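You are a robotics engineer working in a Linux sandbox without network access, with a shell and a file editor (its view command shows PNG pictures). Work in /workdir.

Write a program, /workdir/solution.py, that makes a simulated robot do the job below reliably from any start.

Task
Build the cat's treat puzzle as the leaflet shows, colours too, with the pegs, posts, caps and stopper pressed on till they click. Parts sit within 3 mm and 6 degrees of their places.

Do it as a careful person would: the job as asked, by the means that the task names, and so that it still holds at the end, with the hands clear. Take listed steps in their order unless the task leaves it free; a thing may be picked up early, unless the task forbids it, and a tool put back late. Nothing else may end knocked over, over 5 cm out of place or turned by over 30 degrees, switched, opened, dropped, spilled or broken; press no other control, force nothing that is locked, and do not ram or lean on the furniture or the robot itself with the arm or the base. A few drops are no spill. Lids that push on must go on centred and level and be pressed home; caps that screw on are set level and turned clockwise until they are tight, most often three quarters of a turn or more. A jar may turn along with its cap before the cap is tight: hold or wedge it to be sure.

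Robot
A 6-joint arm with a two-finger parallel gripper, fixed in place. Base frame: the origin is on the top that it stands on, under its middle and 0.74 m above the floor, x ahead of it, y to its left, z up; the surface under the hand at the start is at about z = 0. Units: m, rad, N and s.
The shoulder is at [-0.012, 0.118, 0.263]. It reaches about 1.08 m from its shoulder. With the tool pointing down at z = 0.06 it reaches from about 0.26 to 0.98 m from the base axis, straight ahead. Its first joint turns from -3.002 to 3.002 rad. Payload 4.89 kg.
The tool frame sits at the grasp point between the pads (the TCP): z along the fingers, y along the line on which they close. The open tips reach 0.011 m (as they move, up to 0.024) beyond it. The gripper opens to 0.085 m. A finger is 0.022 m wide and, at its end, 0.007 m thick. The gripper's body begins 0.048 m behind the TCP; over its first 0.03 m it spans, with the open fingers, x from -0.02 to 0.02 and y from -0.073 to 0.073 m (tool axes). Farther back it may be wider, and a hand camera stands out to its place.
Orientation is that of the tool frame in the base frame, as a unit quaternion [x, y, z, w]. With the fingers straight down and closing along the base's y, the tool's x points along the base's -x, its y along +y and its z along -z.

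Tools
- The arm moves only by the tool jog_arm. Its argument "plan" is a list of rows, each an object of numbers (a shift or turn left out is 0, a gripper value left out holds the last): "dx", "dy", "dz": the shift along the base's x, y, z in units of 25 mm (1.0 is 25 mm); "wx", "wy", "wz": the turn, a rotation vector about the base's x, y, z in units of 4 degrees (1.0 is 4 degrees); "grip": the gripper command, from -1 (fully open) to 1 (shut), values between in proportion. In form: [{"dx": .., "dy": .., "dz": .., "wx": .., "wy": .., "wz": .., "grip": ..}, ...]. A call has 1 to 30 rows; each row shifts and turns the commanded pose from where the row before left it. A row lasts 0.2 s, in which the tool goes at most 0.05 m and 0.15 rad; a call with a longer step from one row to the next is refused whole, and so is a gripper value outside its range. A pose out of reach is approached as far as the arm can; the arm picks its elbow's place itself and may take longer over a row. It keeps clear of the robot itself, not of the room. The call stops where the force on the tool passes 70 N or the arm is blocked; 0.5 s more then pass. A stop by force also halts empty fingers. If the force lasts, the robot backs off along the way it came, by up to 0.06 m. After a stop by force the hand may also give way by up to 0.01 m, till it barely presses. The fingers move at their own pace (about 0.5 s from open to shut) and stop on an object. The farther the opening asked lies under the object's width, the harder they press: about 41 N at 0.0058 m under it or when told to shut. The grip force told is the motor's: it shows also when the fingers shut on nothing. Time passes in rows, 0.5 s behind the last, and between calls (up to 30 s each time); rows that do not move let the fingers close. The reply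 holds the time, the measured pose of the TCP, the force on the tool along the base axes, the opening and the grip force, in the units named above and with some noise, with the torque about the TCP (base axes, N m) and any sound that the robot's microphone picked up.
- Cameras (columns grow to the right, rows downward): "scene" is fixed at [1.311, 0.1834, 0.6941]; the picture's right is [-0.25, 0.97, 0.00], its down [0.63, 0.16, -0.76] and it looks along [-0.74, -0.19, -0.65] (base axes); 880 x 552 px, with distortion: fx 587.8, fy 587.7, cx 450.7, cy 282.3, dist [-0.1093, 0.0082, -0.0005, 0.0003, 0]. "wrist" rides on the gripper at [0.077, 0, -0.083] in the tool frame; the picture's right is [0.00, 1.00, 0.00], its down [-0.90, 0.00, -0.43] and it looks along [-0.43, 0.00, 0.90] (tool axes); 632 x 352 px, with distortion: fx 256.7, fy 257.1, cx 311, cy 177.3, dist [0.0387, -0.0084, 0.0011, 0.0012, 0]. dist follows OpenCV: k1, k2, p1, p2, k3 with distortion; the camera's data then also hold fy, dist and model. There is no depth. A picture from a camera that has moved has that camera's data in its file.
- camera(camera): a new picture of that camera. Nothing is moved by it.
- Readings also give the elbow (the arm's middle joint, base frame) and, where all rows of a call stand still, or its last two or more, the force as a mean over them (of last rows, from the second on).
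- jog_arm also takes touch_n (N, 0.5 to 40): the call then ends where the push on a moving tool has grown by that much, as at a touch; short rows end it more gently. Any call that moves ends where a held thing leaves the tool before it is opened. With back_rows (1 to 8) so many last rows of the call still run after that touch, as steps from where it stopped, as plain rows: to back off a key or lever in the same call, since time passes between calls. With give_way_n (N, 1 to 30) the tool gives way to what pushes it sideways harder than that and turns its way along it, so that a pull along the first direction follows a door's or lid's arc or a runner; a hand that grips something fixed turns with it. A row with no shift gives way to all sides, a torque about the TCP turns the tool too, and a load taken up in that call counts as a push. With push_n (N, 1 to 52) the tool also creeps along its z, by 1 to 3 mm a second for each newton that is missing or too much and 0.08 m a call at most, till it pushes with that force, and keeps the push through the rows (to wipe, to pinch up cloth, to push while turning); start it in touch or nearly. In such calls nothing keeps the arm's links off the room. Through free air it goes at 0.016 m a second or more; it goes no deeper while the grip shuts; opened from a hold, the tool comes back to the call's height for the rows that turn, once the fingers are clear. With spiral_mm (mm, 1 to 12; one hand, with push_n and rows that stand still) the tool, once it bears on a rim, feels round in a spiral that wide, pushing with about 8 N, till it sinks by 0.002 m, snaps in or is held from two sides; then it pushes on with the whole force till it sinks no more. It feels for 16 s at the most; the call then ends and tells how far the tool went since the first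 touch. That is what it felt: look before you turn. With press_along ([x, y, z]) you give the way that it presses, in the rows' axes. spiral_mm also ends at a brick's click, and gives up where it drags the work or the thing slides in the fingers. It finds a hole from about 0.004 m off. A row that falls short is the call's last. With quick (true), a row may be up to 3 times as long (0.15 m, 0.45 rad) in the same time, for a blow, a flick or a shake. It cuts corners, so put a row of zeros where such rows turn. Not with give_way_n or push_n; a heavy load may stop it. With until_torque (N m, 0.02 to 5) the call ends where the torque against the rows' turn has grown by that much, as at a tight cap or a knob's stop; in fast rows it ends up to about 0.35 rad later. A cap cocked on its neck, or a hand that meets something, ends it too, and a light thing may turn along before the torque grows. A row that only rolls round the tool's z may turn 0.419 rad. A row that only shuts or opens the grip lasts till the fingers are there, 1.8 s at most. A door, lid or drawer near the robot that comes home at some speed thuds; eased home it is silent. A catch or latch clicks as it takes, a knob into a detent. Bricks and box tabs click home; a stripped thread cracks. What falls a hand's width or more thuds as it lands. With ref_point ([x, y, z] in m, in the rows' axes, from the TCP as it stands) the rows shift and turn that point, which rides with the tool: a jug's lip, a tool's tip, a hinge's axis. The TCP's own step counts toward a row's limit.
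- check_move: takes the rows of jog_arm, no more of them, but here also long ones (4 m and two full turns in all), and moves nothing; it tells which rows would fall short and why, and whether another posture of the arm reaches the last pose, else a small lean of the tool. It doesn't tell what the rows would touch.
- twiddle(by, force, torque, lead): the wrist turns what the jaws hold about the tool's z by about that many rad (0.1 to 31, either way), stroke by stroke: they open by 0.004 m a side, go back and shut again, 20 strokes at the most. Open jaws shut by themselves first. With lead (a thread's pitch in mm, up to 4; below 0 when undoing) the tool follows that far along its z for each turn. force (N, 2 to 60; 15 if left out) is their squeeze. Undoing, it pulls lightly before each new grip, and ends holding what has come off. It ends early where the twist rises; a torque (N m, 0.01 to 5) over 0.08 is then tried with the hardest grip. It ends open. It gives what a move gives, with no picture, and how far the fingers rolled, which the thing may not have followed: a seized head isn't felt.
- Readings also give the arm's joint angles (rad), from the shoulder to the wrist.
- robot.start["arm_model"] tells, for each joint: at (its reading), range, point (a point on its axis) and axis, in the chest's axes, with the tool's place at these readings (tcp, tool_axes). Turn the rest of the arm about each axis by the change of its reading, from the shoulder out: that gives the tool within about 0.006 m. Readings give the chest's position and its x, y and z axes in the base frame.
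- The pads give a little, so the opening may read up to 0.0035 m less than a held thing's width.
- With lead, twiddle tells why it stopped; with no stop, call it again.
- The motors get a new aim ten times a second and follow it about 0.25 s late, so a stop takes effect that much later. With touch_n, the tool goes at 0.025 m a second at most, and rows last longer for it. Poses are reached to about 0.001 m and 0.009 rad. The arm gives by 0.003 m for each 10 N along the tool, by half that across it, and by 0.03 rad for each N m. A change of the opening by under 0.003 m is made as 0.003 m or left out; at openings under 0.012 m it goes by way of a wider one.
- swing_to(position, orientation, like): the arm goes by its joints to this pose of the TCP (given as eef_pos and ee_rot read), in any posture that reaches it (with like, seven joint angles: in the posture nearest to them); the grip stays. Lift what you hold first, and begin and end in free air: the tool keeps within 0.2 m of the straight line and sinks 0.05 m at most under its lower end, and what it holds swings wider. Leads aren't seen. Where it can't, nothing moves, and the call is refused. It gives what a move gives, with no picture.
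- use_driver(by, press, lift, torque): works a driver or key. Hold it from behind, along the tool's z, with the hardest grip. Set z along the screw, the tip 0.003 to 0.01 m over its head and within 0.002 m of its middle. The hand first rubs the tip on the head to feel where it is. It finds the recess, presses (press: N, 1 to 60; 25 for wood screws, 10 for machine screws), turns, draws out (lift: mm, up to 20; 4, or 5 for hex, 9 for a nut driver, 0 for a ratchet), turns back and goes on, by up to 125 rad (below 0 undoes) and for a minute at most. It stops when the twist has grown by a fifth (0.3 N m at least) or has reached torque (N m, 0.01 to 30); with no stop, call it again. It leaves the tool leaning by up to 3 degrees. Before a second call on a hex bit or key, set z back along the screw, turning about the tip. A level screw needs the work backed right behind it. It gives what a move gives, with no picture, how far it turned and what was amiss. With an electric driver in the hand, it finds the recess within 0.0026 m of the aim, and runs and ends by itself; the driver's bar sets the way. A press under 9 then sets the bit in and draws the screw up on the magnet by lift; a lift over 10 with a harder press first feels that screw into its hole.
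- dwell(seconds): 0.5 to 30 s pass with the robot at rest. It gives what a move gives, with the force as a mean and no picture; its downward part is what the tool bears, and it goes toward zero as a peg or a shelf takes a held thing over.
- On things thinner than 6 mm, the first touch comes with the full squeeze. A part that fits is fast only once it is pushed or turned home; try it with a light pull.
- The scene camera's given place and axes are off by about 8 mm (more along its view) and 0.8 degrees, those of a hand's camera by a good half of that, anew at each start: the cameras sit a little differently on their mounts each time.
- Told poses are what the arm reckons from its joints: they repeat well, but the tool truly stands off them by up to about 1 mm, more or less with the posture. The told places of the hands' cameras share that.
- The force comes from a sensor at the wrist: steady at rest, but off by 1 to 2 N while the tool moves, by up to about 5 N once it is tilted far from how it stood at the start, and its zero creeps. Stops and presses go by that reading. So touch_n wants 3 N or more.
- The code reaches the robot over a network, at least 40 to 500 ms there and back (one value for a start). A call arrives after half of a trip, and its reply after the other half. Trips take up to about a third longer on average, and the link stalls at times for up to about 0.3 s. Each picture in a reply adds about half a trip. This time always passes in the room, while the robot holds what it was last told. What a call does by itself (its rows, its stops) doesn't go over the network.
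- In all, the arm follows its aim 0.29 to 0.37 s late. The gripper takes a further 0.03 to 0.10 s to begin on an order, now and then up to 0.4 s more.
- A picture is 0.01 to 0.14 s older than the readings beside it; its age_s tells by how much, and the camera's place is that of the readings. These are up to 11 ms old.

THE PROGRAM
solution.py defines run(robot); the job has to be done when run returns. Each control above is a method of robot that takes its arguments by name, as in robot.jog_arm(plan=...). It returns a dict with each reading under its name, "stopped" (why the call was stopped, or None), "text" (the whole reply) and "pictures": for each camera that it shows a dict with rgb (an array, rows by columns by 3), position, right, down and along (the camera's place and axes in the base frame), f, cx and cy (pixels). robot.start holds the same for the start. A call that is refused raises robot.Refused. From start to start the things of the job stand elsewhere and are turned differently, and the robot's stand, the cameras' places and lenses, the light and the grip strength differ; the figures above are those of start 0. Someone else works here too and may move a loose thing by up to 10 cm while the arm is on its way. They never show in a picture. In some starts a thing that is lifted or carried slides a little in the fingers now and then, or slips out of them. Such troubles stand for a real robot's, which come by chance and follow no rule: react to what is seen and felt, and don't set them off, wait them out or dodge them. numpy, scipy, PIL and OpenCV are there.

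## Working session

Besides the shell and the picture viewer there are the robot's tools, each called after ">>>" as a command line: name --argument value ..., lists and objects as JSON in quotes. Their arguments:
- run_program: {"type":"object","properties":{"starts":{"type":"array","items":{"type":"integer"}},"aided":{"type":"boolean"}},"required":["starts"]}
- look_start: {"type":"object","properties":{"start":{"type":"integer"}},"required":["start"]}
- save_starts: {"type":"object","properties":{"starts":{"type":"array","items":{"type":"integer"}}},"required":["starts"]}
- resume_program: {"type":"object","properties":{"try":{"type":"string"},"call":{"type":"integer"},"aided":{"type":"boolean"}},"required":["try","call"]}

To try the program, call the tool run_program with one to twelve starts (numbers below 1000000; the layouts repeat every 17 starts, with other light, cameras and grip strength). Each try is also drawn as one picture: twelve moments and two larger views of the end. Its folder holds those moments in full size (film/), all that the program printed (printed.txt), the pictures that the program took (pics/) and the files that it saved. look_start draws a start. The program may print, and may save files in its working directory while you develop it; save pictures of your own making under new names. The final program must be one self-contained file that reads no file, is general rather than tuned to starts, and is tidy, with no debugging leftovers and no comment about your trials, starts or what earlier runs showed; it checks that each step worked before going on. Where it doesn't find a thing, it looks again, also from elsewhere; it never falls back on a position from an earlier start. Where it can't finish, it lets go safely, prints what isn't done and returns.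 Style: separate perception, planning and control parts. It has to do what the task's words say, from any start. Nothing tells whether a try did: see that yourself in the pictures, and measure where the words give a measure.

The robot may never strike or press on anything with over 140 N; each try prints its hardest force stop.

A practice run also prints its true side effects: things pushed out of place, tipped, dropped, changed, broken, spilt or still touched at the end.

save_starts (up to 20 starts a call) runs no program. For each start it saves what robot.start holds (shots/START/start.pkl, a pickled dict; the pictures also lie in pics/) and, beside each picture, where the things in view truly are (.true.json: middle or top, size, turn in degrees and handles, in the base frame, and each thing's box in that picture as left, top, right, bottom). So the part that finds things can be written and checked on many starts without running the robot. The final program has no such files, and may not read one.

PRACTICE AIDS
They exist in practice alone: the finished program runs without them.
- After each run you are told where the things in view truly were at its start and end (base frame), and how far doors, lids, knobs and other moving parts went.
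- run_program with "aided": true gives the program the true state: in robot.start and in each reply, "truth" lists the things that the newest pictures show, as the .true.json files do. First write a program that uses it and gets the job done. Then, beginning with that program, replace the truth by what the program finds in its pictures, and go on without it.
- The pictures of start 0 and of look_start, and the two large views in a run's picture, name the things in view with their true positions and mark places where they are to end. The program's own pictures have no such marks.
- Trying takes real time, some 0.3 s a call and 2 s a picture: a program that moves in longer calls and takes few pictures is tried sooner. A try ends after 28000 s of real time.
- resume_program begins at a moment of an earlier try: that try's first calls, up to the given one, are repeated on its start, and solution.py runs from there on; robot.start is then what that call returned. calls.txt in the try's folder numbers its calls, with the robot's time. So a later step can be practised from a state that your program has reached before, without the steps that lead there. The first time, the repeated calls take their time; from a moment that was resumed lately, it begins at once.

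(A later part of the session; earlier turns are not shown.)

```bash
cd /workdir && sed -n 1010,1400p solution.py
```

```text
# ======================================================================================

def balance_white(camera, views, leaflet):
    """Takes the camera's colour cast from the leaflet's paper."""
    points = apply(leaflet.pose @ LEAFLET.frame, square_grid(0.14, 0.01) * (1.4, 1, 1))
    pixels = np.concatenate([sample(v.rgb, v.project(points)[None])[0][v.shows(points)] for v in views]).astype(float)
    pixels = pixels[pixels.max(axis=1) < 250]
    if len(pixels) > 100:
        paper = pixels[pixels.sum(axis=1) >= np.percentile(pixels.sum(axis=1), 60)]
        camera.gains = np.clip(np.median(paper.mean(axis=1, keepdims=True) / paper, axis=0), 0.8, 1.25).astype(np.float32)
        for view in views:
            view.cache.clear()


def plan_pose(leaflet):
    return leaflet.pose @ LEAFLET.frame @ pose(np.r_[PLAN_CENTRE, 3] * MM)


def read_plan(view, leaflet):
    """The colours that the leaflet's plan shows at the wells and at the peg holes; None if they are not clear."""
    guess = plan_pose(leaflet)
    shifts = square_grid(0.03, 0.002) @ guess[:3, :3].T
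    prior = stiffness((10, 10, 3), (1, 2, 1), guess[:3, :3])
    guesses = peaks(sweep(PLAN, [guess], shifts, [view], 2.0), [guess], shifts, 4, 0.005)
    plan = max((fit(PLAN, T, [view], prior) for _, T in guesses), key=lambda thing: thing.score)

    def colours_at(places, radius, colours):
        patches = [apply(plan.pose, square_grid(radius, radius / 2) + np.r_[place, 0] * PLAN_SCALE * MM) for place in places]
        likeness = np.array([[sample(view.hue(c), view.project(p)[None])[0].mean() * view.shows(p).all() for c in colours]
                             for p in patches])
        return [colours[k] for k in likeness.argmax(axis=1)], likeness.max(axis=1).min()

    covers, cover_clarity = colours_at(WELLS, 4 * MM, list(COVERS))
    pegs, peg_clarity = colours_at(PEG_HOLES, MM, list(PEGS))
    counts_agree = sorted(covers) == sorted(COVERS) and all(pegs.count(c) == KIT[shape] for c, shape in PEGS.items())
    return (covers, pegs) if plan.score > 0.5 and counts_agree and min(cover_clarity, peg_clarity) > 0.15 else None


TILE, STEP = 0.08, 0.004
SURE, LIKELY, LOST = 0.55, 0.42, 0.3        # scores at which a part is taken at once, taken at all, given up
SUNK = {POST: 14 * MM, FENCE: 12 * MM, STOPPER: 7 * MM, **dict.fromkeys(PEGS.values(), 12 * MM)}   # in a tray's holes


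@functools.lru_cache(maxsize=None)
def attitudes(shape, stage):
    """Poses of a part with its middle over the origin and its lowest point at z = 0: upright, lying or any other."""
    tilts = ((0,), (90, 180), (25, 50, 70, 135) if shape.is_round else (25, 55, 135))[stage]
    rolls = (0,) if shape.is_round or stage == 0 else (0, 90) if stage == 1 else (0, 45, 90, 135)
    count = 2 * int(np.ceil(np.pi * shape.radius / 0.008))
    poses = []
    for tilt, roll in itertools.product(tilts, rolls):
        for k in range(count if tilt % 180 else 0 if roll else 1 if shape.is_round else count // 2):
            R = rot(Z * 2 * np.pi * k / count) @ rot(Y * tilt * DEG) @ rot(Z * roll * DEG)
            poses.append(pose(np.r_[-(R @ shape.centre)[:2], -shape.lowest(R)], R))
    return poses


def overlap(a, b, share=0.06):
    """Whether two parts take up the same room, with more than a share of their skins."""
    apart = np.linalg.norm(a.centre - b.centre)
    return apart < 0.012 or apart < a.shape.radius + b.shape.radius and any(
        (one.distance(apply(other.pose, other.shape.skin)) < -1.2 * MM).mean() > share
        or one.distance(other.centre[None])[0] < 0 for one, other in ((a, b), (b, a)))


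def shows_way_up(part):
    """Pictures tell which way up a part is, but for a cap on its side: its pocket is then black on black."""
    return part.shape is not CAP or abs(part.pose[2, 2]) > 0.7


def views_of(point, views, count=5):
    """The nearest views that show a point."""
    showing = [v for v in views if v.shows(point[None])[0]]
    return sorted(showing, key=lambda v: np.linalg.norm(v.eye - point))[:count]


class Table:
    """What is known to be on the table."""

    def __init__(self):
        self.board = self.leaflet = None
        self.trays, self.loose = [], []
        self.seated = []                    # the places that are filled
        self.last_seen = {}                 # kind of part -> where one was lost
        self.laid = []                      # the poses in which parts were put down with their way up known

    @property
    def slabs(self):
        return [t for t in (self.board, self.leaflet, *self.trays) if t]

    @property
    def parts(self):
        return self.loose + [self.home(place) for place in self.seated]

    def besides(self, part):
        """What may hide a part."""
        return [t for t in self.parts + self.slabs if t is not part]

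    def missing(self, shape):
        return KIT[shape] - sum(t.shape is shape for t in self.parts)

    def lose(self, part):
        if part in self.loose:
            self.loose.remove(part)
        self.last_seen[part.shape] = part.centre

    def home(self, place):
        return Thing(place.shape, self.board.pose @ place.pose)

    def knows_attitude(self, part):
        """That of a cap is sure only if it lies flat, or as it was put down."""
        return part.shape is not CAP or abs(part.pose[2, 2]) > 0.998 \
            or any(np.less(gap(part.pose, T), (0.015, 12 * DEG)).all() for T in self.laid)

    def in_the_way(self, place):
        """The loose parts that would hinder a part's being lowered into a place."""
        way = np.concatenate([apply(self.home(place).pose, place.shape.skin) + Z * rise for rise in (0.008, 0.02, 0.035)])
        return [t for t in self.loose if t.distance(way).min() < 1.5 * MM]

    def ground(self, points):
        """Height of the table, tray or board under each point."""
        height = np.zeros(len(points))
        for slab in (self.board, *self.trays):
            inside = (np.abs(to_local(slab.pose, points)[:, :2]) < slab.shape.high[:2]).all(axis=1)
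            height[inside] = slab.pose[2, 3] + slab.shape.high[2]
        return height

    def settled(self, shape, T, views, others, reaches=(6, 4, 3, 2, 1.5)):
        """A part fitted to the views; if they allow that it rests on the ground or stands in a hole, it is set exactly so."""
        part = fit(shape, T, views, LOOSE, others, reaches)
        up = part.pose[2, :3]
        rest = shape.nearest_rest(up)
        R = part.pose[:3, :3] @ swing(rest, up)
        level = pose(part.centre - R @ shape.centre, R)
        sunk = np.array([0, SUNK.get(shape, 0) * (rest[2] > 0.9)])
        drop = min(level[2, 3] + shape.lowest(R) - self.ground(part.centre[None])[0] + sunk, key=abs)
        if abs(drop) > 6 * MM or angle_between(up, rest) > (45 if shape is CAP else 15) * DEG:
            return part
        prior = stiffness((10, 10, 0.15), (0.05, 0.05, 20))
        resting = fit(shape, shifted(level, -drop * Z), views, prior, others, (4, 3, 2, 1.5))
        is_close = abs(drop) < 2 * MM and angle_between(up, rest) < 4 * DEG
        return resting if is_close or resting.score > part.score - 0.06 else part

    def refined(self, shape, T, views, others):
        """The best fit of a part near a pose, or turned over from it."""
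        part = self.settled(shape, T, views, others)
        if shape not in (CUP, CAP) or part.score < LOST:
            return part
        turns = ([X * np.pi] if shows_way_up(part) else []) + ([Y * np.pi / 2, Y * -np.pi / 2] if shape is CAP else [])
        starts = [nudged(part.pose, np.r_[0, 0, 0, part.pose[:3, :3] @ turn], shape.centre) for turn in turns]
        fits = [part] + [self.settled(shape, start, views, others, (3, 2, 1.5)) for start in starts]
        return max(fits, key=lambda t: t.evidence * (1 - 0.03 * t.tilt))

    def rests(self, part):
        """Whether a part is borne by something or stands in a hole, and is not just the leaflet's print or shadow."""
        skin, (along, behind, _) = apply(part.pose, part.shape.skin), to_local(self.leaflet.pose, part.centre)
        above = (skin[:, 2] - self.ground(skin)).min()
        borne = above < 4 * MM or any(t.distance(skin).min() < 4 * MM for t in self.parts if t is not part)
        under_leaflet = abs(along) < LEAFLET.high[0] and 0.6 * part.centre[2] < behind < 0.22
        off_leaflet = self.leaflet.distance(skin).min() > (-3 * MM if part.score > SURE else 5 * MM)
        return borne and skin[:, 2].min() > -4 * MM and off_leaflet and not under_leaflet

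    def witnesses(self, part, views, least):
        """How many views bear out some share of a part's outline; in a single view, chance lines can mimic it."""
        return sum(outline_share(part, view, self.besides(part)) > least for view in views_of(part.centre, views))

    def _guesses(self, shape, stage, views, tiles):
        guesses = []
        for tile in tiles:
            near = views_of(tile + 0.03 * Z, views, 4)
            if len(near) < 2:
                continue
            shifts = square_grid(TILE / 2, STEP)
            shifts[:, 2] = self.ground(shifts + tile)
            pixels = [v.project(shifts + tile + np.array([0.005, 0.015, 0.03])[:, None, None] * Z) for v in near]
            keep = np.mean([sample(v.activity, uv) for v, uv in zip(near, pixels)], axis=0).max(axis=0) > 0.5
            if shape.colour:
                tint = np.mean([sample(v.tint(shape.colour), uv) for v, uv in zip(near, pixels)], axis=0).max(axis=0)
                keep &= ndimage.maximum_filter(tint.reshape(round(np.sqrt(len(tint))), -1), 5).ravel() > 0.4
            shifts = shifts[keep]
            drops = ((0, SUNK.get(shape, 0)), (0,), (0, 9 * MM, 18 * MM))[stage]
            shifts = np.unique(np.concatenate([shifts - drop * Z for drop in drops]), axis=0)
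            shifts = shifts[shifts[:, 2] > -2 * MM]
            if len(shifts):
                poses = [shifted(T, tile) for T in attitudes(shape, stage)]
                guesses += peaks(sweep(shape, poses, shifts, near, 2.5), poses, shifts, 2 + 2 * stage, 0.012)
        return sorted(guesses, key=lambda guess: -guess[0])

    def _perches(self, shape, views, tiles):
        """Guesses for a part that lies on other parts or leans on them or on the leaflet."""
        turns = [T[:3, :3] for stage in range(3) for T in attitudes(shape, stage)]
        poses, guesses = [pose(-R @ shape.centre, R) for R in turns], []
        for tile in tiles:
            shifts = lattice(tile - (TILE / 2, TILE / 2, 0), tile + (TILE / 2, TILE / 2, 0.125), max(STEP, shape.radius / 8))
            room = np.min([t.distance(shifts) for t in self.parts + [self.leaflet]], axis=0)
            shifts = shifts[(room > 2 * MM) & (room < 0.7 * shape.radius) & (shifts[:, 2] > self.ground(shifts) + 8 * MM)]
            near = views_of(tile + 0.06 * Z, views, 4)
            if shape.colour and len(near) > 1 and len(shifts):
                tints = [sample(v.tint(shape.colour), v.project(shifts)[None], outside=1)[0] for v in near]
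                shifts = shifts[np.mean(tints, axis=0) > 0.5]
            if len(near) > 1 and len(shifts):
                best = peaks(sweep(shape, poses, shifts, near, 2.5), poses, shifts, 8, 0.006)
                guesses += [(score - 0.03 * rank, T) for rank, (score, T) in enumerate(best)]
        return sorted(guesses, key=lambda guess: -guess[0])

    def search(self, views, tiles, shapes, aloft=False):
        """Looks for the missing parts of some kinds in squares of the table: upright first, then in any pose, and at last
        perhaps on top of other things."""
        candidates = []
        for stage, least in enumerate((SURE,) * (2 + aloft) + (LIKELY,)):
            wanted, parts = [s for s in shapes if self.missing(s) > 0], self.parts
            bodies = [apply(t.pose, t.shape.skin) for t in parts] + [apply(self.leaflet.pose, LEAFLET.surface[::20])]
            for view in views if wanted else ():
                view.disregard(bodies * (stage < 3) + [corners(*box) for box in STAND], [self.board, *self.trays])
            for shape in wanted:
                guesses = self._guesses(shape, stage, views, tiles) if stage < 3 else self._perches(shape, views, tiles)
                share = 0.06 if stage < 3 else 0.25
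                free = (T for _, T in guesses if not any(overlap(Thing(shape, T), t, share) for t in parts))
                for T in itertools.islice(free, 3 * self.missing(shape) + (3, 7, 11, 30)[stage]):
                    candidates.append(self.refined(shape, T, views_of(apply(T, shape.centre), views), self.besides(None)))
            self._admit(candidates, lambda part: part.score > least and self.witnesses(part, views, 0.38) > 1)
        self._admit(candidates, lambda part: part.score > SURE and self.witnesses(part, views, 0.5) > 0)

    def _admit(self, candidates, is_credible):
        for part in sorted(candidates, key=lambda t: -t.evidence):
            if self.missing(part.shape) > 0 and is_credible(part) and self.rests(part) \
                    and not any(overlap(part, t) for t in self.parts):
                self.loose.append(part)


def levelled(T):
    return flat_pose(T[0, 3], T[1, 3], 0, yaw_of(T))


def fit_load(load, view):
    """The part between the pads (a Thing in the tool frame) as a view shows it, also if it has slid or swung.

    One view does not tell how far off the part is, so a slide is taken to go downward as far as the view allows."""
    shape, start, line = load.shape, view.tool @ load.pose, view.tool[:3, 1]
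    across, down = unit(np.cross(line, apply(start, shape.centre) - view.eye)), line * line[2] - Z
    slide = unit(across + 6 * down * (down @ across))
    axes = np.c_[slide, line, np.cross(slide, line)]
    pivot = to_local(start, apply(view.tool, Z * (tip_reach(view.opening) - 6 * MM)))
    shifts = np.outer(np.arange(-20, 21) * MM, slide)

    def best_of(turns, prior):
        poses = [nudged(start, np.r_[0, 0, 0, line * turn * DEG], pivot) for turn in turns]
        guesses = [start] + [T for _, T in peaks(sweep(shape, poses, shifts, [view], 2.5), poses, shifts, 3, 0.003)]
        return max((fit(shape, T, [view], prior, shaded=True) for T in guesses),
                   key=lambda t: t.score - 8 * np.linalg.norm(t.centre - apply(start, shape.centre)))

    slid = best_of([0], stiffness((2, 0.15, 0.15), (0.1, 0.4, 0.1), axes))
    swung = best_of(range(-40, 41, 4), stiffness((2, 0.15, 0.15), (0.1, 5, 0.1), axes))
    best = swung if swung.score > 1.35 * slid.score + 0.1 else slid
    return Thing(shape, inverse(view.tool) @ best.pose, best.score)


def free_spots(table, tray, views, count=3):
    """Spots on a tray that look plain and have room round them, the best first."""
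    for view in views:
        view.disregard([], [table.board, *table.trays])
    spots = apply(tray.pose, lattice(TRAY.high * (-1, -1, 1) + (0.045, 0.045, 0), TRAY.high - (0.045, 0.045, 0), 0.01))
    around = spots[:, None] + square_grid(0.014, 0.014)
    busy = np.mean([sample(v.activity, v.project(around), outside=UNSEEN).mean(axis=1) for v in views], axis=0)
    room = np.min([t.distance(spots + 0.02 * Z) for t in table.parts] + [np.full(len(spots), 0.1)], axis=0)
    cost, chosen = busy + ramp(room, 0.1, 0.03), []
    for k in np.argsort(cost):
        if room[k] > 0.035 and all(np.linalg.norm(spots[k] - spot) > 0.05 for spot in chosen):
            chosen.append(spots[k])
    return chosen[:count]


def tiles_near(centres, reach):
    """The middles of the squares that come within a reach of any of some points."""
    middle = np.round(np.mean(centres, axis=0) / TILE) * TILE * (1, 1, 0)
    tiles = square_grid(np.ptp(centres, axis=0).max() + reach + 2 * TILE, TILE) + middle
    return tiles[np.linalg.norm(tiles[:, None, :2] - np.array(centres)[:, :2], axis=2).min(axis=1) < reach + TILE / 2]

# ======================================================================================
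# Planning: the arm, clearances and paths
# ======================================================================================

DOWN = np.diag([-1.0, 1.0, -1.0])                   # fingers down, closing along the base's y
WIDE = 0.085
CAMERA_PLACE = np.array([0.077, 0.0, -0.0825])       # the wrist camera in the tool frame
CAMERA_AXES = rot(Y * -25.4 * DEG) @ np.c_[Y, -X, Z]
ROW_SHIFT, ROW_TURN = 0.045, 0.14
CRUISE = 0.12                                       # the hand travels over this height, above any loose part
HOUSING_RADIUS, HOUSING_REACH = 0.06, 0.207
FOREARM_MARGIN = 0.022                              # the robot keeps its forearm this far from its pole


class Arm:
    """Closed-form kinematics of the arm in its elbow-up posture, and its links as balls."""

    def __init__(self, model, chest):
        points, axes = np.array(model["point"]) + chest, np.array(model["axis"])
        self.shoulder = points[0]
        lateral = axes[1]
        in_plane = points - np.outer((points - self.shoulder) @ lateral, lateral)
        self.upper = np.linalg.norm(in_plane[3] - in_plane[1])
        self.fore = np.linalg.norm(in_plane[4] - in_plane[3])
        self.offset = (points[6] - self.shoulder) @ lateral
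        self.wrist = (points[6] - points[5]) @ -axes[5]
        self.hand = (np.array(model["tcp"]) + chest - points[5]) @ axes[6]
        self.range = np.array(model["range"])[[0, 1, 3, 4, 5, 6]] + (0.13, -0.13)

    def solve(self, poses):
        """For each tool pose: whether it is in reach, the joint angles, and the links' balls (x, y, z, radius)."""
        poses = np.asarray(poses)
        x, z = poses[:, :3, 0], poses[:, :3, 2]
        hub = poses[:, :3, 3] - self.hand * z - self.shoulder
        radius = np.hypot(hub[:, 0], hub[:, 1])
        pan = np.arctan2(hub[:, 1], hub[:, 0]) - np.arcsin(np.minimum(self.offset / radius, 1))
        out = np.c_[np.cos(pan), np.sin(pan), 0 * pan]
        side = np.cross(Z, out)
        link = unit(np.cross(z, side))
        knee = hub - self.wrist * link
        reach, height = (knee * out).sum(axis=1), knee[:, 2]
        cosine = (reach ** 2 + height ** 2 - self.upper ** 2 - self.fore ** 2) / (2 * self.upper * self.fore)
        elbow = np.arccos(np.clip(cosine, -1, 1))
        lift = np.arctan2(reach, height) - np.arctan2(self.fore * np.sin(elbow), self.upper + self.fore * np.cos(elbow))
        pitch = lift + elbow - np.arctan2(-link[:, 2], (link * out).sum(axis=1))
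        swivel = np.arccos(np.clip((z * side).sum(axis=1), -1, 1))
        roll = np.arctan2(-(x * np.cross(z, link)).sum(axis=1), -(x * link).sum(axis=1))
        joints = np.c_[pan, lift, elbow, pitch, swivel, roll]
        fine = ((joints > self.range[:, 0]) & (joints < self.range[:, 1])).all(axis=1)
        fine &= (radius > self.offset + 0.03) & (np.abs(np.cos(swivel)) < 0.94)
        bend = self.upper * (np.sin(lift)[:, None] * out + np.cos(lift)[:, None] * Z)
        links = [(0.138 * side, 0.138 * side + bend, 0.058, 12), (bend + 0.007 * side, knee - 0.127 * side, 0.05, 10),
                 (knee - 0.16 * side, knee, 0.046, 5), (knee - 0.025 * link, hub, 0.046, 4),
                 (hub - 0.025 * z, hub + 0.08 * z, 0.046, 4)]
        balls = [np.c_[self.shoulder + a + t * (b - a), np.full(len(poses), r)]
                 for a, b, r, count in links for t in np.linspace(0, 1, count)]
        return fine, joints, np.stack(balls, axis=1)


@functools.lru_cache(maxsize=None)
def hand_cloud(opening):
    """Points on the hand's edges and faces in the tool frame."""
    points = []
    for low, high in hand_boxes(opening):
        counts = np.ceil((high - low) / (0.006 if high[2] > 0 else 0.012)).astype(int) + 1
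        index = np.indices(counts).reshape(3, -1).T
        points.append((low + index / (counts - 1) * (high - low))[((index == 0) | (index == counts - 1)).any(axis=1)])
    return np.concatenate(points)


class Room:
    """The things on the table as obstacles to the arm."""

    def __init__(self, arm, things):
        self.arm, self.things = arm, things
        self.parts = [t for t in things if isinstance(t.shape, PartShape)]
        self.slabs = [t for t in things if isinstance(t.shape, SlabShape)]
        self.tall = [t for t in self.slabs if t.shape is LEAFLET]

    def least_pan(self):
        """The first joint's angle at which the shoulder's housing, which sticks out to the arm's left, meets the leaflet."""
        points = np.concatenate([np.empty((0, 3))] + [apply(t.pose, t.shape.surface) for t in self.tall]) - self.arm.shoulder
        x, y, _ = points[(points[:, 2] > -HOUSING_RADIUS) & (np.hypot(*points[:, :2].T) < HOUSING_REACH)].T
        return (np.arctan2(y, x) + np.arctan2(HOUSING_RADIUS, np.hypot(x, y)) - np.pi / 2).max(initial=-np.pi)

    def arm_room(self, poses):
        """Least gap between the links and what stands tall, or the hand and the arm; -1 out of reach."""
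        fine, _, balls = self.arm.solve(poses)
        room = (balls[..., 2] - balls[..., 3] - 0.07).min(axis=1)
        for thing in self.tall:
            room = np.minimum(room, (thing.distance(balls[:, 3:, :3]) - balls[:, 3:, 3]).min(axis=1))
        for low, high in STAND:
            room = np.minimum(room, (box_distance(balls[:, 22:, :3], low, high) - balls[:, 22:, 3]).min(axis=1))
        for thing in [t for t in self.parts if t.centre[2] + t.shape.radius > 0.08]:
            between = np.linalg.norm(balls[:, 22:, :3] - thing.centre, axis=2) - balls[:, 22:, 3]
            room = np.minimum(room, between.min(axis=1) - thing.shape.radius + 0.01)
        beside_pole = np.linalg.norm(balls[..., :2] - POLE, axis=2) - balls[..., 3] - POLE_RADIUS
        room = np.min([room, beside_pole.min(axis=1), beside_pole[:, 12:22].min(axis=1) - FOREARM_MARGIN], axis=0)
        lens = (np.asarray(poses) @ np.r_[CAMERA_PLACE - 0.016 * Z, 1])[:, None, :3]
        outer = np.concatenate([balls[:, 27:], np.concatenate([lens, np.full((len(lens), 1, 1), 0.025)], axis=2)], axis=1)
        for inner, rest in ((balls[:, :12], outer), (balls[:, 12:22], outer[:, -2:])):
            between = np.linalg.norm(inner[:, :, None, :3] - rest[:, None, :, :3], axis=3)
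            room = np.minimum(room, (between - inner[:, :, None, 3] - rest[:, None, :, 3]).min(axis=(1, 2)) + 0.01)
        return np.where(fine, room, -1.0)

    def arm_passes(self, poses, ends):
        """Whether the arm can follow some poses on the way between two, near which it may have less room."""
        away = np.array([[gap(T, end) for end in ends] for T in poses]) @ (0.4, 0.03)
        need = np.minimum(0.012, (self.arm_room(ends) - 0.003 + away / 8).min(axis=1))
        is_smooth = np.abs(np.diff(self.arm.solve(poses)[1], axis=0)).max(initial=0) < 0.6
        return is_smooth and (self.arm_room(poses) >= need)[1:].all()
```

```bash
cd /workdir && sed -n 1400,1900p solution.py
```

```text
    def hand_room(self, tool, opening, enough=0.03):
        """Least gaps between the hand and the parts, and between the hand and what they rest on or beside."""
        points = apply(tool, hand_cloud(round(opening, 3)))
        low = points[:, 2].min()
        ground = min([low, enough] + [t.distance(points).min() for t in (self.slabs if low < 0.025 + enough else self.tall)])
        if np.hypot(*tool[:2, 3]) < 0.5:
            ground = min([ground] + [box_distance(points, a, b).min() - 0.005 for a, b in STAND])
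        boxes, room = hand_boxes(opening)[:, :, None], enough
        for part in self.parts if low < 0.125 + enough else ():
            if box_distance(to_local(tool, part.centre), boxes[:, 0], boxes[:, 1]).min() < part.shape.radius + room:
                skin = apply(inverse(tool) @ part.pose, part.shape.skin)
                room = min(room, box_distance(skin, boxes[:, 0], boxes[:, 1]).min())
        return room, ground

    def load_room(self, load, enough=0.03):
        """Least gap between a carried part and everything else."""
        points = apply(load.pose, load.shape.skin)
        near = [t for t in self.parts if np.linalg.norm(t.centre - load.centre) < t.shape.radius + load.shape.radius + enough]
        return min([points[:, 2].min(), enough] + [t.distance(points).min() for t in self.slabs + near])

    def free_room(self, tool, opening, load=None):
        """Least gap around the hand and its load (a Thing given in the tool frame)."""
        room = min(self.hand_room(tool, opening))
        return min(room, self.load_room(Thing(load.shape, tool @ load.pose))) if load else room


def lean_and_yaw(R):
    """Splits a tool orientation into its lean from pointing down (a rotation vector) and its yaw."""
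    lean = swing(-Z, R[:, 2])
    return rotvec(lean), yaw_of(lean.T @ R @ DOWN)


def tool_rotation(yaw, lean=(0, 0, 0)):
    return rot(lean) @ rot(Z * yaw) @ DOWN


def glide(start, goal, laps=0, pivot=None, pace=1.0):
    """Poses from start to goal, a row apart, straight or round a pivot; the yaw may go the long way round."""
    (lean0, yaw0), (lean1, yaw1) = lean_and_yaw(start[:3, :3]), lean_and_yaw(goal[:3, :3])
    turn = wrap(yaw1 - yaw0) + 2 * np.pi * laps

    def between(count):
        t = np.linspace(0, 1, count + 1)[:, None]
        places = start[:3, 3] + t * (goal[:3, 3] - start[:3, 3])
        if pivot is not None:
            a, b = (np.log(complex(*(T[:2, 3] - pivot[:2]))) for T in (start, goal))
            arc = np.exp(a + t[:, 0] * (b - a))
            places[:, :2] = np.c_[arc.real, arc.imag] + pivot[:2]
        return places, Rotation.from_rotvec(lean0 + t * (lean1 - lean0)) * Rotation.from_rotvec((yaw0 + t * turn) * Z)

    places, turns = between(60)
    effort = max(np.linalg.norm(np.diff(places, axis=0), axis=1).max() / ROW_SHIFT,
                 (turns[1:] * turns[:-1].inv()).magnitude().max() / ROW_TURN)
    places, turns = between(int(np.ceil(60 * effort / pace - 0.001)))
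    return [pose(place, R @ DOWN) for place, R in zip(places[1:], turns.as_matrix()[1:])]


def lowest_point(tool, opening, load=None):
    """Height of the lowest point of the hand and its load."""
    low = (hand_cloud(round(opening, 3)) @ tool[2, :3]).min() + tool[2, 3]
    return min(low, apply(tool @ load.pose, load.shape.skin)[:, 2].min()) if load else low


def over_parts(tool, opening, load=None):
    """The pose raised, if need be, so that the hand and its load clear all parts."""
    return shifted(tool, Z * max(CRUISE - lowest_point(tool, opening, load), 0))


def laps_between(arm, start, goal):
    """The whole turns to add to the short change of yaw between two poses, so that the wrist stays in its range."""
    roll = arm.solve([start, goal])[1][:, [0, 5]] @ (1, -1)
    return round((roll[1] - roll[0] - wrap(lean_and_yaw(goal[:3, :3])[1] - lean_and_yaw(start[:3, :3])[1])) / (2 * np.pi))


def plan_path(room, start, goal, opening, load=None, margin=0.015):
    """Legs (lists of poses) of a clear way between two poses that are over all parts; None if there is none."""
    ends = np.array([start, goal])
    hand_ends = np.array([room.free_room(T, opening, load) for T in ends])
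    if room.arm_room(ends)[1] < 0 or hand_ends[1] < 0:
        return None

    def is_clear(leg, first):
        away = np.array([[gap(T, end) for end in ends] for T in [first] + leg]) @ (0.4, 0.03)
        needs = np.minimum(margin, (hand_ends - 0.002 + away / 8).min(axis=1))
        return room.arm_passes(np.array([first] + leg), ends) and all(
            lowest_point(T, opening, load) > CRUISE - 0.005 and room.free_room(T, opening, load) >= need
            for T, need in zip(leg, needs[1:]))

    def eased(T):
        """The pose moved toward the middle of the arm's reach."""
        outward = (T[:3, 3] - room.arm.shoulder) * (1, 1, 0)
        return shifted(T, unit(unit(outward) + 0.3 * X) * 0.6 - outward)

    laps = laps_between(room.arm, start, goal)
    lows = [lowest_point(T, opening, load) for T in ends]
    for detour, level in itertools.product((False, True), CRUISE + np.array([0, 0.015, 0.04, 0.08, 0.12, 0.17, 0.22, 0.28])):
        a, b = (shifted(T, Z * max(level - low, 0)) for T, low in zip(ends, lows))
        c, d = (eased(a), eased(b)) if detour else (a, b)
        outer = [(glide(p, q), p) for p, q in ((start, a), (a, c), (d, b), (b, goal))]
        if all(is_clear(*leg) for leg in outer):
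            for pivot in (None, room.arm.shoulder):
                cross = glide(c, d, laps, pivot)
                if is_clear(cross, c):
                    return [leg for leg in (outer[0][0], outer[1][0], cross, outer[2][0], outer[3][0]) if leg]
    return None


def trip_costs(room, start, goals, per_row=0.01, per_shove=7):
    """Costs of going from a pose to each of several: for the rows that it takes, and for shoving the leaflet."""
    joints = room.arm.solve(np.array([start, *goals]))[1]
    shift = np.linalg.norm(np.array(goals)[:, :3, 3] - start[:3, 3], axis=1)
    rows = np.maximum(shift / ROW_SHIFT, np.abs(joints[1:, 3:] - joints[0, 3:]).max(axis=1) / ROW_TURN)
    return per_row * rows + per_shove * np.maximum(room.least_pan - joints[1:, 0], 0)


def eyes_near(eye):
    """Places for the wrist camera at and near one, with their costs."""
    dodges = [rise * Z for rise in (0, 0.025, 0.05, 0.08, 0.12)]
    dodges += [sign * far * a + 0.02 * Z for a in (X, Y) for sign in (1, -1) for far in (0.05, 0.11)]
    return [(eye + dodge, 12 * np.linalg.norm(dodge)) for dodge in dodges]


def eyes_round(point, things, earlier):
    """Places for the wrist camera round a point, with costs that favour a near, free sight unlike some earlier ones."""
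    eyes = []
    for (out, up), turn in itertools.product(((0.11, 0.215), (0.06, 0.23), (0.18, 0.22), (0.13, 0.3)), range(0, 360, 30)):
        eye = np.r_[point[:2], up] + rot(Z * turn * DEG) @ X * out
        apart = min([angle_between(eye - point, e - point) for e in earlier] + [np.pi])
        hidden = any(t.hides(point[None], eye)[0] for t in things)
        eyes.append((eye, 12 * np.linalg.norm(eye - point) + 5 * ramp(apart, 45 * DEG, 0) + 3 * hidden))
    return eyes


def view_poses(room, start, eyes, points, yaws=None):
    """Tool poses that put the wrist camera at one of some places and show the points beside the fingers, best first."""
    if yaws is None:
        yaws = lean_and_yaw(start[:3, :3])[1] + np.arange(12) * 30 * DEG
    options = list(itertools.product(eyes, [tool_rotation(yaw) for yaw in yaws], (0.0, 0.2, 0.55)))
    places, cost = np.array([eye[0] for eye, _, _ in options]), np.array([eye[1] for eye, _, _ in options])
    R, slack = np.array([option[1] for option in options]), np.array([option[2] for option in options])
    aim, sight = R @ CAMERA_AXES @ unit((0, -0.17, 1)), unit(points.mean(axis=0) - places)
    turn = np.maximum(np.arccos(np.clip((aim * sight).sum(axis=1), -1, 1)) - slack, 0)
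    R = Rotation.from_rotvec(unit(np.cross(aim, sight)) * turn[:, None]).as_matrix() @ R
    seen = (points - places[:, None]) @ R @ CAMERA_AXES
    u, v = (seen[..., k] / np.maximum(seen[..., 2], 1e-3) for k in (0, 1))
    shown = (np.abs(u) < 1.05) & (v > -0.6) & (v < np.where(np.abs(u) < 0.27, 0.55, 0.09))
    poses = np.array([pose(place - r @ CAMERA_PLACE, r) for place, r in zip(places, R)])
    cost += 6 * (1 - shown.mean(axis=1)) + np.arccos(np.clip(-R[:, 2, 2], -1, 1)) + trip_costs(room, start, poses, 0.04, 22)
    cost[room.arm_room(poses) < 0.015] = np.inf
    for k in np.argsort(cost)[:np.isfinite(cost).sum()]:
        if lowest_point(poses[k], WIDE) > CRUISE and room.free_room(poses[k], WIDE) > 0.018:
            yield poses[k]


# ======================================================================================
# Planning: how to take a part and how to set it down
# ======================================================================================

MOST_LEAN = 62 * DEG
GAPS_TO_TAKE = ((8 * MM, 0.0), (5 * MM, 0.35), (3 * MM, 1.0))       # beside each pad, with its cost
GAPS_TO_LEAVE = ((5 * MM, 0.0), (2.5 * MM, 0.4))
SHOVE = 0.02                                                         # how far a tray is pushed to make room


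class Relief:
    """The heights of things round some points, grown by several margins: what a hand from above has to clear."""
    MARGINS = np.array([(0, -0.5), (1, 1), (2.5, 2), (4.5, 3.5), (8, 6)])       # sideways and upward, mm
    COSTS = np.array([np.inf, 6.0, 2.4, 1.1, 0.4, 0.0])

    def __init__(self, things, points):
        self.corner = points[:, :2].min(axis=0) - 0.24
        self.size = ((np.ptp(points[:, :2], axis=0) + 0.48) / MM).astype(int)
        height = np.zeros(self.size[::-1], np.float32)
        plates = [apply(t.pose, t.shape.outline) for t in things if t.shape in (BOARD, TRAY)]
        plates += [corners(low, high)[1::2] for low, high in STAND]
        for plate in sorted(plates, key=lambda plate: plate[0, 2]):
            cells = np.round((plate[:, :2] - self.corner) / MM).astype(np.int32)
            cv2.fillConvexPoly(height, cv2.convexHull(cells), float(plate[0, 2]))
        for thing in things:
            if thing.shape not in (BOARD, TRAY):
                surface, layer = apply(thing.pose, thing.shape.surface), np.zeros_like(height)
                np.maximum.at(layer.ravel(), self._cells(surface), surface[:, 2])
                layer[[0, -1]] = layer[:, [0, -1]] = 0
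                height = np.maximum(height, cv2.dilate(layer, np.ones((13, 13))) if thing.shape is LEAFLET else layer)
        self.grown = np.array([cv2.dilate(height, self._disc(r)).ravel() + up * MM for r, up in self.MARGINS], np.float32)

    @staticmethod
    def _disc(radius):
        steps = np.arange(-int(radius), int(radius) + 1)
        return (np.hypot(*np.meshgrid(steps, steps)) <= radius + 0.01).astype(np.uint8)

    def _cells(self, points):
        u, v = (np.clip((points[..., k] - self.corner[k]) / MM + 0.5, 0, self.size[k] - 1).astype(np.int32) for k in (0, 1))
        return v * self.size[0] + u

    def clears(self, points):
        return points[..., 2] > self.grown[1, self._cells(points)]

    def depth(self, points):
        """How far points lie under the heights with their widest margins."""
        return self.grown[-1, self._cells(points)] - points[..., 2]

    def tightness(self, tools, opening):
        """For each tool pose, a cost for how near the hand comes to anything."""
        cloud, level = hand_cloud(round(opening, 3)).astype(np.float32), np.full(len(tools), len(self.MARGINS))
        for piece in (cloud[cloud[:, 2] > 0], cloud[cloud[:, 2] <= 0]):
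            alive = np.flatnonzero(level)
            for rows in np.array_split(alive, len(alive) // 500 + 1):
                T = tools[rows].astype(np.float32)
                points = piece @ T[:, :3, :3].transpose(0, 2, 1) + T[:, None, :3, 3]
                cells = self._cells(points)
                i, j = np.nonzero(points[..., 2] < self.grown[-1, cells])
                np.minimum.at(level, rows[i], (points[i, j, 2] > self.grown[:, cells[i, j]]).sum(axis=0))
        return self.COSTS[level]


def plan_carry(room, start, goal, opening, load):
    """Poses of a way on which a held part keeps close over what it passes, so that it could not fall far; None if the
    arm has no such way."""
    ends = np.array([start, goal])
    relief, hand, skin = Relief(room.things, ends[:, :3, 3]), hand_cloud(round(opening, 3)), apply(load.pose, load.shape.skin)
    line = np.array([start] + glide(start, goal, laps_between(room.arm, start, goal), pace=0.2))
    steps, span = np.arange(len(line)), (goal - start)[:3, 3] * (1, 1, 0)
    ways = []
    for bow in (0, 0.12, -0.12, 0.25, -0.25):
        way = line.copy()
        way[:, :3, 3] += np.outer(np.sin(np.linspace(0, np.pi, len(line))), bow * np.cross(Z, span))
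        fingers, part = (cloud @ way[:, :3, :3].transpose(0, 2, 1) + way[:, None, :3, 3] for cloud in (hand, skin))
        foot = part[..., 2].min(axis=1)
        need = way[:, 2, 3] + np.max([relief.depth(fingers).max(axis=1) + 4 * MM, relief.depth(part).max(axis=1) + 14 * MM,
                                      BOARD.high[2] + 20 * MM - foot], axis=0)
        heights = (need - 0.01 * np.maximum(np.abs(steps[:, None] - steps) - 1, 0)).max(axis=1)
        cost = (foot + heights - way[:, 2, 3]).mean() + 0.03 * abs(bow)
        way[:, 2, 3] = heights
        ways.append((cost, [*glide(start, way[0], pace=0.2), *way[1:], *glide(way[-1], goal, pace=0.2)]))
    for _, way in sorted(ways, key=lambda way: way[0]):
        if room.arm_room(ends)[1] >= 0 and room.arm_passes(np.array([start] + way), ends):
            return way
    return None


@dataclass(eq=False)
class Grasps:
    """Ways to hold a part by one pinch: tool poses in the part's frame, and their costs."""
    pinch: Pinch
    poses: np.ndarray
    costs: np.ndarray


def pad_contact(patch, tips, x, z):
    """For pads with their tips at some points: how many of a patch's points they cover, over what extent and where."""
    u, v = (patch @ x)[None] - (tips @ x)[:, None], (tips @ z)[:, None] - (patch @ z)[None]
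    covered = (np.abs(u) < 9.6 * MM) & (v > 1.4 * MM) & (v < 34 * MM)
    share = covered / np.maximum(covered.sum(axis=1, keepdims=True), 1)
    middle = share @ patch
    extent = np.sqrt(12 * np.maximum(share @ (patch ** 2).sum(axis=1) - (middle ** 2).sum(axis=1), 0))
    return covered.sum(axis=1), extent, (share * u).sum(axis=1), middle


@functools.lru_cache(maxsize=None)
def grasps_of(shape, pinch):
    low, high = np.array(pinch.low) * MM, np.array(pinch.high) * MM
    endwise, beyond = abs(pinch.line[2]) > 0.5, 13 * MM * (np.abs(pinch.line) < 0.5)
    step = 1.5 * MM if shape.is_round else 2.5 * MM
    patch, tips = lattice(low, high, step * 2 / 3), lattice(low - beyond, high + beyond, step)
    full_count = len(lattice(np.zeros(3), np.minimum(high - low, 19 * MM), step * 2 / 3))
    full_extent = min(20 * MM, 0.9 * np.linalg.norm(high - low))
    cloud = hand_cloud(round((pinch.width + 5) * MM, 4))
    cloud = cloud[cloud[:, 2] > -60 * MM]
    poses, costs = [], []
    for pitch in [0] if endwise and shape.is_round else np.arange(-180, 180, 5) * DEG:
        z = rot(pinch.line * pitch) @ (X if endwise else -Z)
        R = np.c_[np.cross(pinch.line, z), pinch.line, z]
        count, extent, aside, middle = pad_contact(patch, tips, R[:, 0], z)
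        cost = (pinch.penalty + 2 * ramp(extent, full_extent, 0) + 3.5 * ramp(count, full_count, 0) + 50 * np.abs(aside)
                + 70 * np.hypot(*middle[:, :2].T) + 0.3 * (pitch != 0) + np.arccos(abs(np.cos(pitch))))
        keep = np.flatnonzero(extent > 0.38 * full_extent)
        origins = tips[keep] - tip_reach(pinch.width * MM) * z
        free = shape.distance((origins[:, None] + cloud @ R.T).reshape(-1, 3)).reshape(len(keep), -1).min(axis=1) > 1.9 * MM
        poses += [pose(origin, R) for origin in origins[free]]
        costs += list(cost[keep[free]])
    return Grasps(pinch, np.array(poses), np.array(costs))


def usual_grasps(part):
    return [grasps_of(part.shape, pinch) for pinch in part.shape.pinches]


def pad_touches(points, tips):
    """Where each of the two pads first meets some points (in tool axes) as they close with their tips at some places."""
    covered = (np.abs(points[:, 0] - tips[:, :1]) < 12.5 * MM) & (points[:, 2] < tips[:, 2:] + 1.5 * MM)
    for side in (1, -1):
        outward = np.where(covered, side * points[:, 1], -1)
        touching = (outward > outward.max(axis=1, keepdims=True) - 0.8 * MM).astype(np.float32)
        yield touching @ points / touching.sum(axis=1, keepdims=True)


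def makeshift_grasps(part):
    """Ways to hold a part as it lies by any two opposite corners, edges or faces: for where no usual grasp has room."""
    shape, holds = part.shape, {}
    surface = shape.surface[np.linspace(0, len(shape.surface) - 1, 2500).astype(int)]
    level = part.pose[:3, np.abs(part.pose[2, :3]).argmin()]
    for yaw, lean in itertools.product(range(0, 180, 10), range(-45, 46, 15)):
        R = part.pose[:3, :3].T @ tool_rotation(np.arctan2(level[1], level[0]) + yaw * DEG) @ rot(Y * lean * DEG)
        points = (surface @ R).astype(np.float32)
        low, high = points.min(axis=0) * (1, 0, 1), points.max(axis=0) * (1, 0, 1)
        deepest = np.minimum(high + (8 * MM, 0, 3 * MM), low + (1, 0, 0.04))
        tips = lattice(low + (-8 * MM, 0, 3 * MM), deepest, shape.radius / 13)
        one, other = pad_touches(points, tips.astype(np.float32))
        middle, width = (one + other) / 2, one[:, 1] - other[:, 1]
        skew = np.linalg.norm((one - other)[:, ::2], axis=1) / np.maximum(width, MM)
        inset = np.min([(11 * MM - np.abs(p[:, 0] - tips[:, 0]), tips[:, 2] - p[:, 2]) for p in (one, other)], axis=(0, 1))
        lever = np.linalg.norm((apply(part.pose, middle @ R.T) - part.centre)[:, :2], axis=1)
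        costs = 6 * skew + 3 * ramp(inset, 8 * MM, 2 * MM) + 60 * lever + abs(lean * DEG)
        for k in np.flatnonzero((skew < 0.3) & (inset > 2.8 * MM) & (width > 8 * MM) & (width < 0.07)):
            for way in (1, -1):
                key = (yaw, way, round(width[k] / MM), round(middle[k, 1] / MM))
                pinch = Pinch(way * R[:, 1], key[2], *[R @ middle[k] / MM] * 2)
                origin = R @ (tips[k] + (0, middle[k, 1], -tip_reach(width[k])))
                holds.setdefault(key, (pinch, []))[1].append((pose(origin, R * (way, way, 1)), costs[k]))
    return [Grasps(pinch, *map(np.array, zip(*options))) for pinch, options in holds.values()]


def straddles(part, tool, width, opening):
    """Whether only the pads meet a part when the hand comes down over it and closes."""
    skin = apply(part.pose, part.shape.surface[::5])
    for rise, spread_to in [(0, width + 4 * MM)] + [(h * MM, opening) for h in (0, 8, 18, 30, 45)]:
        boxes = hand_boxes(round(spread_to, 4))[:, :, None]
        if box_distance(to_local(tool, skin - rise * Z), boxes[:, 0], boxes[:, 1]).min() < 0.3 * MM:
            return False
    return True


@dataclass(eq=False)
class Goal:
    """A pose to bring a part into: its place on the board, or a free spot."""
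    pose: np.ndarray
    place: Place = None
    cost: float = 0.0

    @property
    def most_lean(self):
        return self.place.lean * DEG if self.place else MOST_LEAN


@dataclass(eq=False)
class Stop:
    """A pose of the hand at which it closes on a part or lets go of it."""
    cost: float
    part: Thing
    pinch: Pinch
    tool: np.ndarray
    opening: float
    goal: Goal

    @property
    def hover(self):
        """The pose over this one in which the fingertips clear the part."""
        top = apply(self.part.pose, self.part.shape.skin)[:, 2].max()
        return shifted(self.tool, Z * max(top + 0.012 - lowest_point(self.tool, self.opening), 0.02))


def lean_costs(tools, most_lean):
    lean = np.arccos(np.clip(-tools[:, 2, 2], -1, 1))
    return np.where(lean < most_lean, 0.2 * lean + 0.7 * lean ** 2 + 5 * np.abs(tools[:, 2, 1]), np.inf)


def rough_costs(relief, frames, grasps, most_lean=MOST_LEAN):
    """For each pose of a part and each grasp, a cost no higher than that of the stop, from a few corners of the hand."""
    boxes = hand_boxes(grasps.pinch.width * MM)
    outmost = np.concatenate([corners(*box)[1::2] for box in boxes[[0, 1, 6, 7, 14, 15]]])
    costs = np.array([lean_costs(T @ grasps.poses, most_lean) for T in frames])
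    for T, row in zip(frames, costs):
        alive = np.flatnonzero(np.isfinite(row))
        tools = T @ grasps.poses[alive]
        row[alive[~relief.clears(outmost @ tools[:, :3, :3].transpose(0, 2, 1) + tools[:, None, :3, 3]).all(axis=1)]] = np.inf
    return costs


def stop_costs(room, relief, tools, width, gaps, most_lean=MOST_LEAN):
    """The cost of stopping in each of some tool poses with a part between the pads, and the best opening there."""
    cost, opening = lean_costs(tools, most_lean), np.zeros(len(tools))
    openings = np.array([min(width + 2 * side, WIDE) for side, _ in gaps])
    for rise in (0, 0.07):
        alive = np.flatnonzero(np.isfinite(cost))
        if len(alive):
            arm_room = room.arm_room(tools[alive] + pose(rise * Z) - np.eye(4))
            cost[alive] += np.where(arm_room > 0.004, ramp(arm_room, 0.04, 0), np.inf)
    alive = np.flatnonzero(np.isfinite(cost))
    shut = relief.tightness(tools[alive], width)
    cost[alive[np.isinf(shut)]] = np.inf
    alive, shut = alive[np.isfinite(shut)], shut[np.isfinite(shut)]
    options = np.array([np.maximum(relief.tightness(tools[alive], o), shut) + extra for o, (_, extra) in zip(openings, gaps)])
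    cost[alive] += options.min(axis=0)
    opening[alive] = openings[options.argmin(axis=0)]
    return cost, opening


def plan_pickups(room, start, part, goals, repertoire=usual_grasps):
    """Stops at which a part can be taken so that it can be left at one of some goals; the best come first."""
    if not goals:
        return
    goal_poses, goal_costs = np.array([g.pose for g in goals]), np.array([g.cost for g in goals])
    most_lean = goals[0].most_lean
    here, there = Relief(room.things, part.centre[None]), Relief(room.things, goal_poses[:, :3, 3])
    frame = part.pose
    if part.shape.is_round and 3 * DEG < part.tilt < 177 * DEG:
        frame = pose(frame[:3, 3], swing(frame[:3, 1], np.cross(Z, frame[:3, 2])) @ frame[:3, :3])
        frame = part.pose @ flat_pose(0, 0, 0, yaw_of(inverse(part.pose) @ frame))
    frames = frame @ np.array(part.shape.spins[:None if repertoire is usual_grasps else 1])
    batches, onward = [], {}
    for grasps in repertoire(Thing(part.shape, frame)):
        bound = grasps.costs + rough_costs(here, frames, grasps)
        usable, onward[grasps] = np.isfinite(bound).any(axis=0), np.zeros(len(grasps.costs))
        if usable.any():
            leaving = rough_costs(there, goal_poses, Grasps(grasps.pinch, grasps.poses[usable], None), most_lean)
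            onward[grasps][usable] = (leaving + goal_costs[:, None]).min(axis=0)
        bound += onward[grasps]
        order = np.argsort(bound, axis=None)[:min(np.isfinite(bound).sum(), 40000)]
        batches += [(bound.flat[order[k]], grasps, np.unravel_index(order[k:k + 400], bound.shape))
                    for k in range(0, len(order), 400)]
    found = []
    for bound, grasps, (spins, picks) in sorted(batches, key=lambda batch: batch[0]) + [(np.inf, None, (None, None))]:
        while found and found[0].cost <= bound + 0.3:
            stop = found.pop(0)
            if straddles(stop.part, stop.tool, stop.pinch.width * MM, stop.opening):
                yield stop
        if grasps is None:
            return
        width, tools = grasps.pinch.width * MM, frames[spins] @ grasps.poses[picks]
        costs, openings = stop_costs(room, here, tools, width, GAPS_TO_TAKE)
        costs += grasps.costs[picks] + trip_costs(room, start, tools) + np.where(costs < Relief.COSTS[1], 0, np.inf)
        cheapest = np.argsort(costs + onward[grasps][picks])[:np.isfinite(costs).sum()]
        cheapest = cheapest[np.sort(np.unique(picks[cheapest], return_index=True)[1])[:20]]
        for k in cheapest:
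            ends = goal_poses @ grasps.poses[picks[k]]
            leaving = stop_costs(room, there, ends, width, GAPS_TO_LEAVE, most_lean)[0]
            leaving += goal_costs + trip_costs(room, tools[k], ends) + np.where(leaving < Relief.COSTS[1], 0, np.inf)
            if np.isfinite(leaving).any():
                found.append(Stop(costs[k] + leaving.min(), Thing(part.shape, frames[spins[k]]), grasps.pinch, tools[k],
                                  openings[k], goals[leaving.argmin()]))
        found.sort(key=lambda stop: stop.cost)


def varied(stops, shunned):
    """The stops whose tool poses differ from some that have failed and from those of all earlier stops."""
    earlier = list(shunned)
    for stop in itertools.islice(stops, 300):
        if all(np.greater(gap(stop.tool, T), (0.008, 9 * DEG)).any() for T in earlier):
            earlier.append(stop.tool)
            yield stop


def plan_deliveries(room, start, load, pinch, goals):
    """Stops at which a held part (a Thing in the tool frame) is at one of some goals; the best come first."""
    if not goals:
        return
    goal_poses, width = np.array([g.pose for g in goals]), pinch.width * MM
    tools = goal_poses @ inverse(load.pose)
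    relief = Relief(room.things, goal_poses[:, :3, 3])
    costs, openings = stop_costs(room, relief, tools, width, GAPS_TO_LEAVE, goals[0].most_lean + 5 * DEG)
    costs += np.array([g.cost for g in goals]) + trip_costs(room, start, tools)
    for k in np.argsort(costs)[:np.isfinite(costs).sum()]:
        yield Stop(costs[k], Thing(load.shape, goal_poses[k]), pinch, tools[k], openings[k], goals[k])


def home_goals(table, part, places):
    """The poses in which a part sits in one of some places, if no other loose part lies there."""
    return [Goal(table.home(place).pose @ spin, place) for place in places
            if place.shape is part.shape and set(table.in_the_way(place)) <= {part} for spin in part.shape.spins]


def parking_goals(shape, spots, most_tilt=np.pi):
    """The poses in which a part can be put down at some free spots: its least tilted ones, and others up to a tilt."""
    tilts = np.array([angle_between(R[2], Z) for R, _ in shape.put_downs])
    ways, goals = [way for way, tilt in zip(shape.put_downs, tilts) if tilt <= max(most_tilt, tilts.min() + DEG)], []
    for (attitude, cost), (rank, spot), turn in itertools.product(ways, enumerate(spots), range(0, 360, 30)):
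        R = rot(Z * turn * DEG) @ attitude
        goals.append(Goal(pose(spot - R @ shape.centre * (1, 1, 0) - Z * shape.lowest(R), R), None, cost + 0.2 * rank))
    return goals


def plan_parkings(room, start, load, pinch, spots, homes):
    """Stops at which a held part can be put down; those from which it gets to one of its homes most easily come first."""
    goals, stops, turns = parking_goals(load.shape, spots), [], []

    def onward(stop):
        if stop.part.tilt < 60 * DEG or not homes:
            return 1.0
        for extra, next_goals in ((0, homes), (3, [goal for goal in goals if goal.cost < stop.goal.cost - 2])):
            for pickup in plan_pickups(room, stop.tool, stop.part, next_goals):
                return extra + (pickup.cost - pickup.goal.cost) / 2
        return 12.0

    for stop in plan_deliveries(room, start, load, pinch, goals):
        if len(stops) >= 30 or len(stops) > 3 and stop.cost + 2.5 > min(s.cost for s in stops):
            break
        if sum(np.allclose(stop.tool[:3, :3], R) for R in turns) < 2:
            stop.cost += onward(stop)
            stops.append(stop)
```

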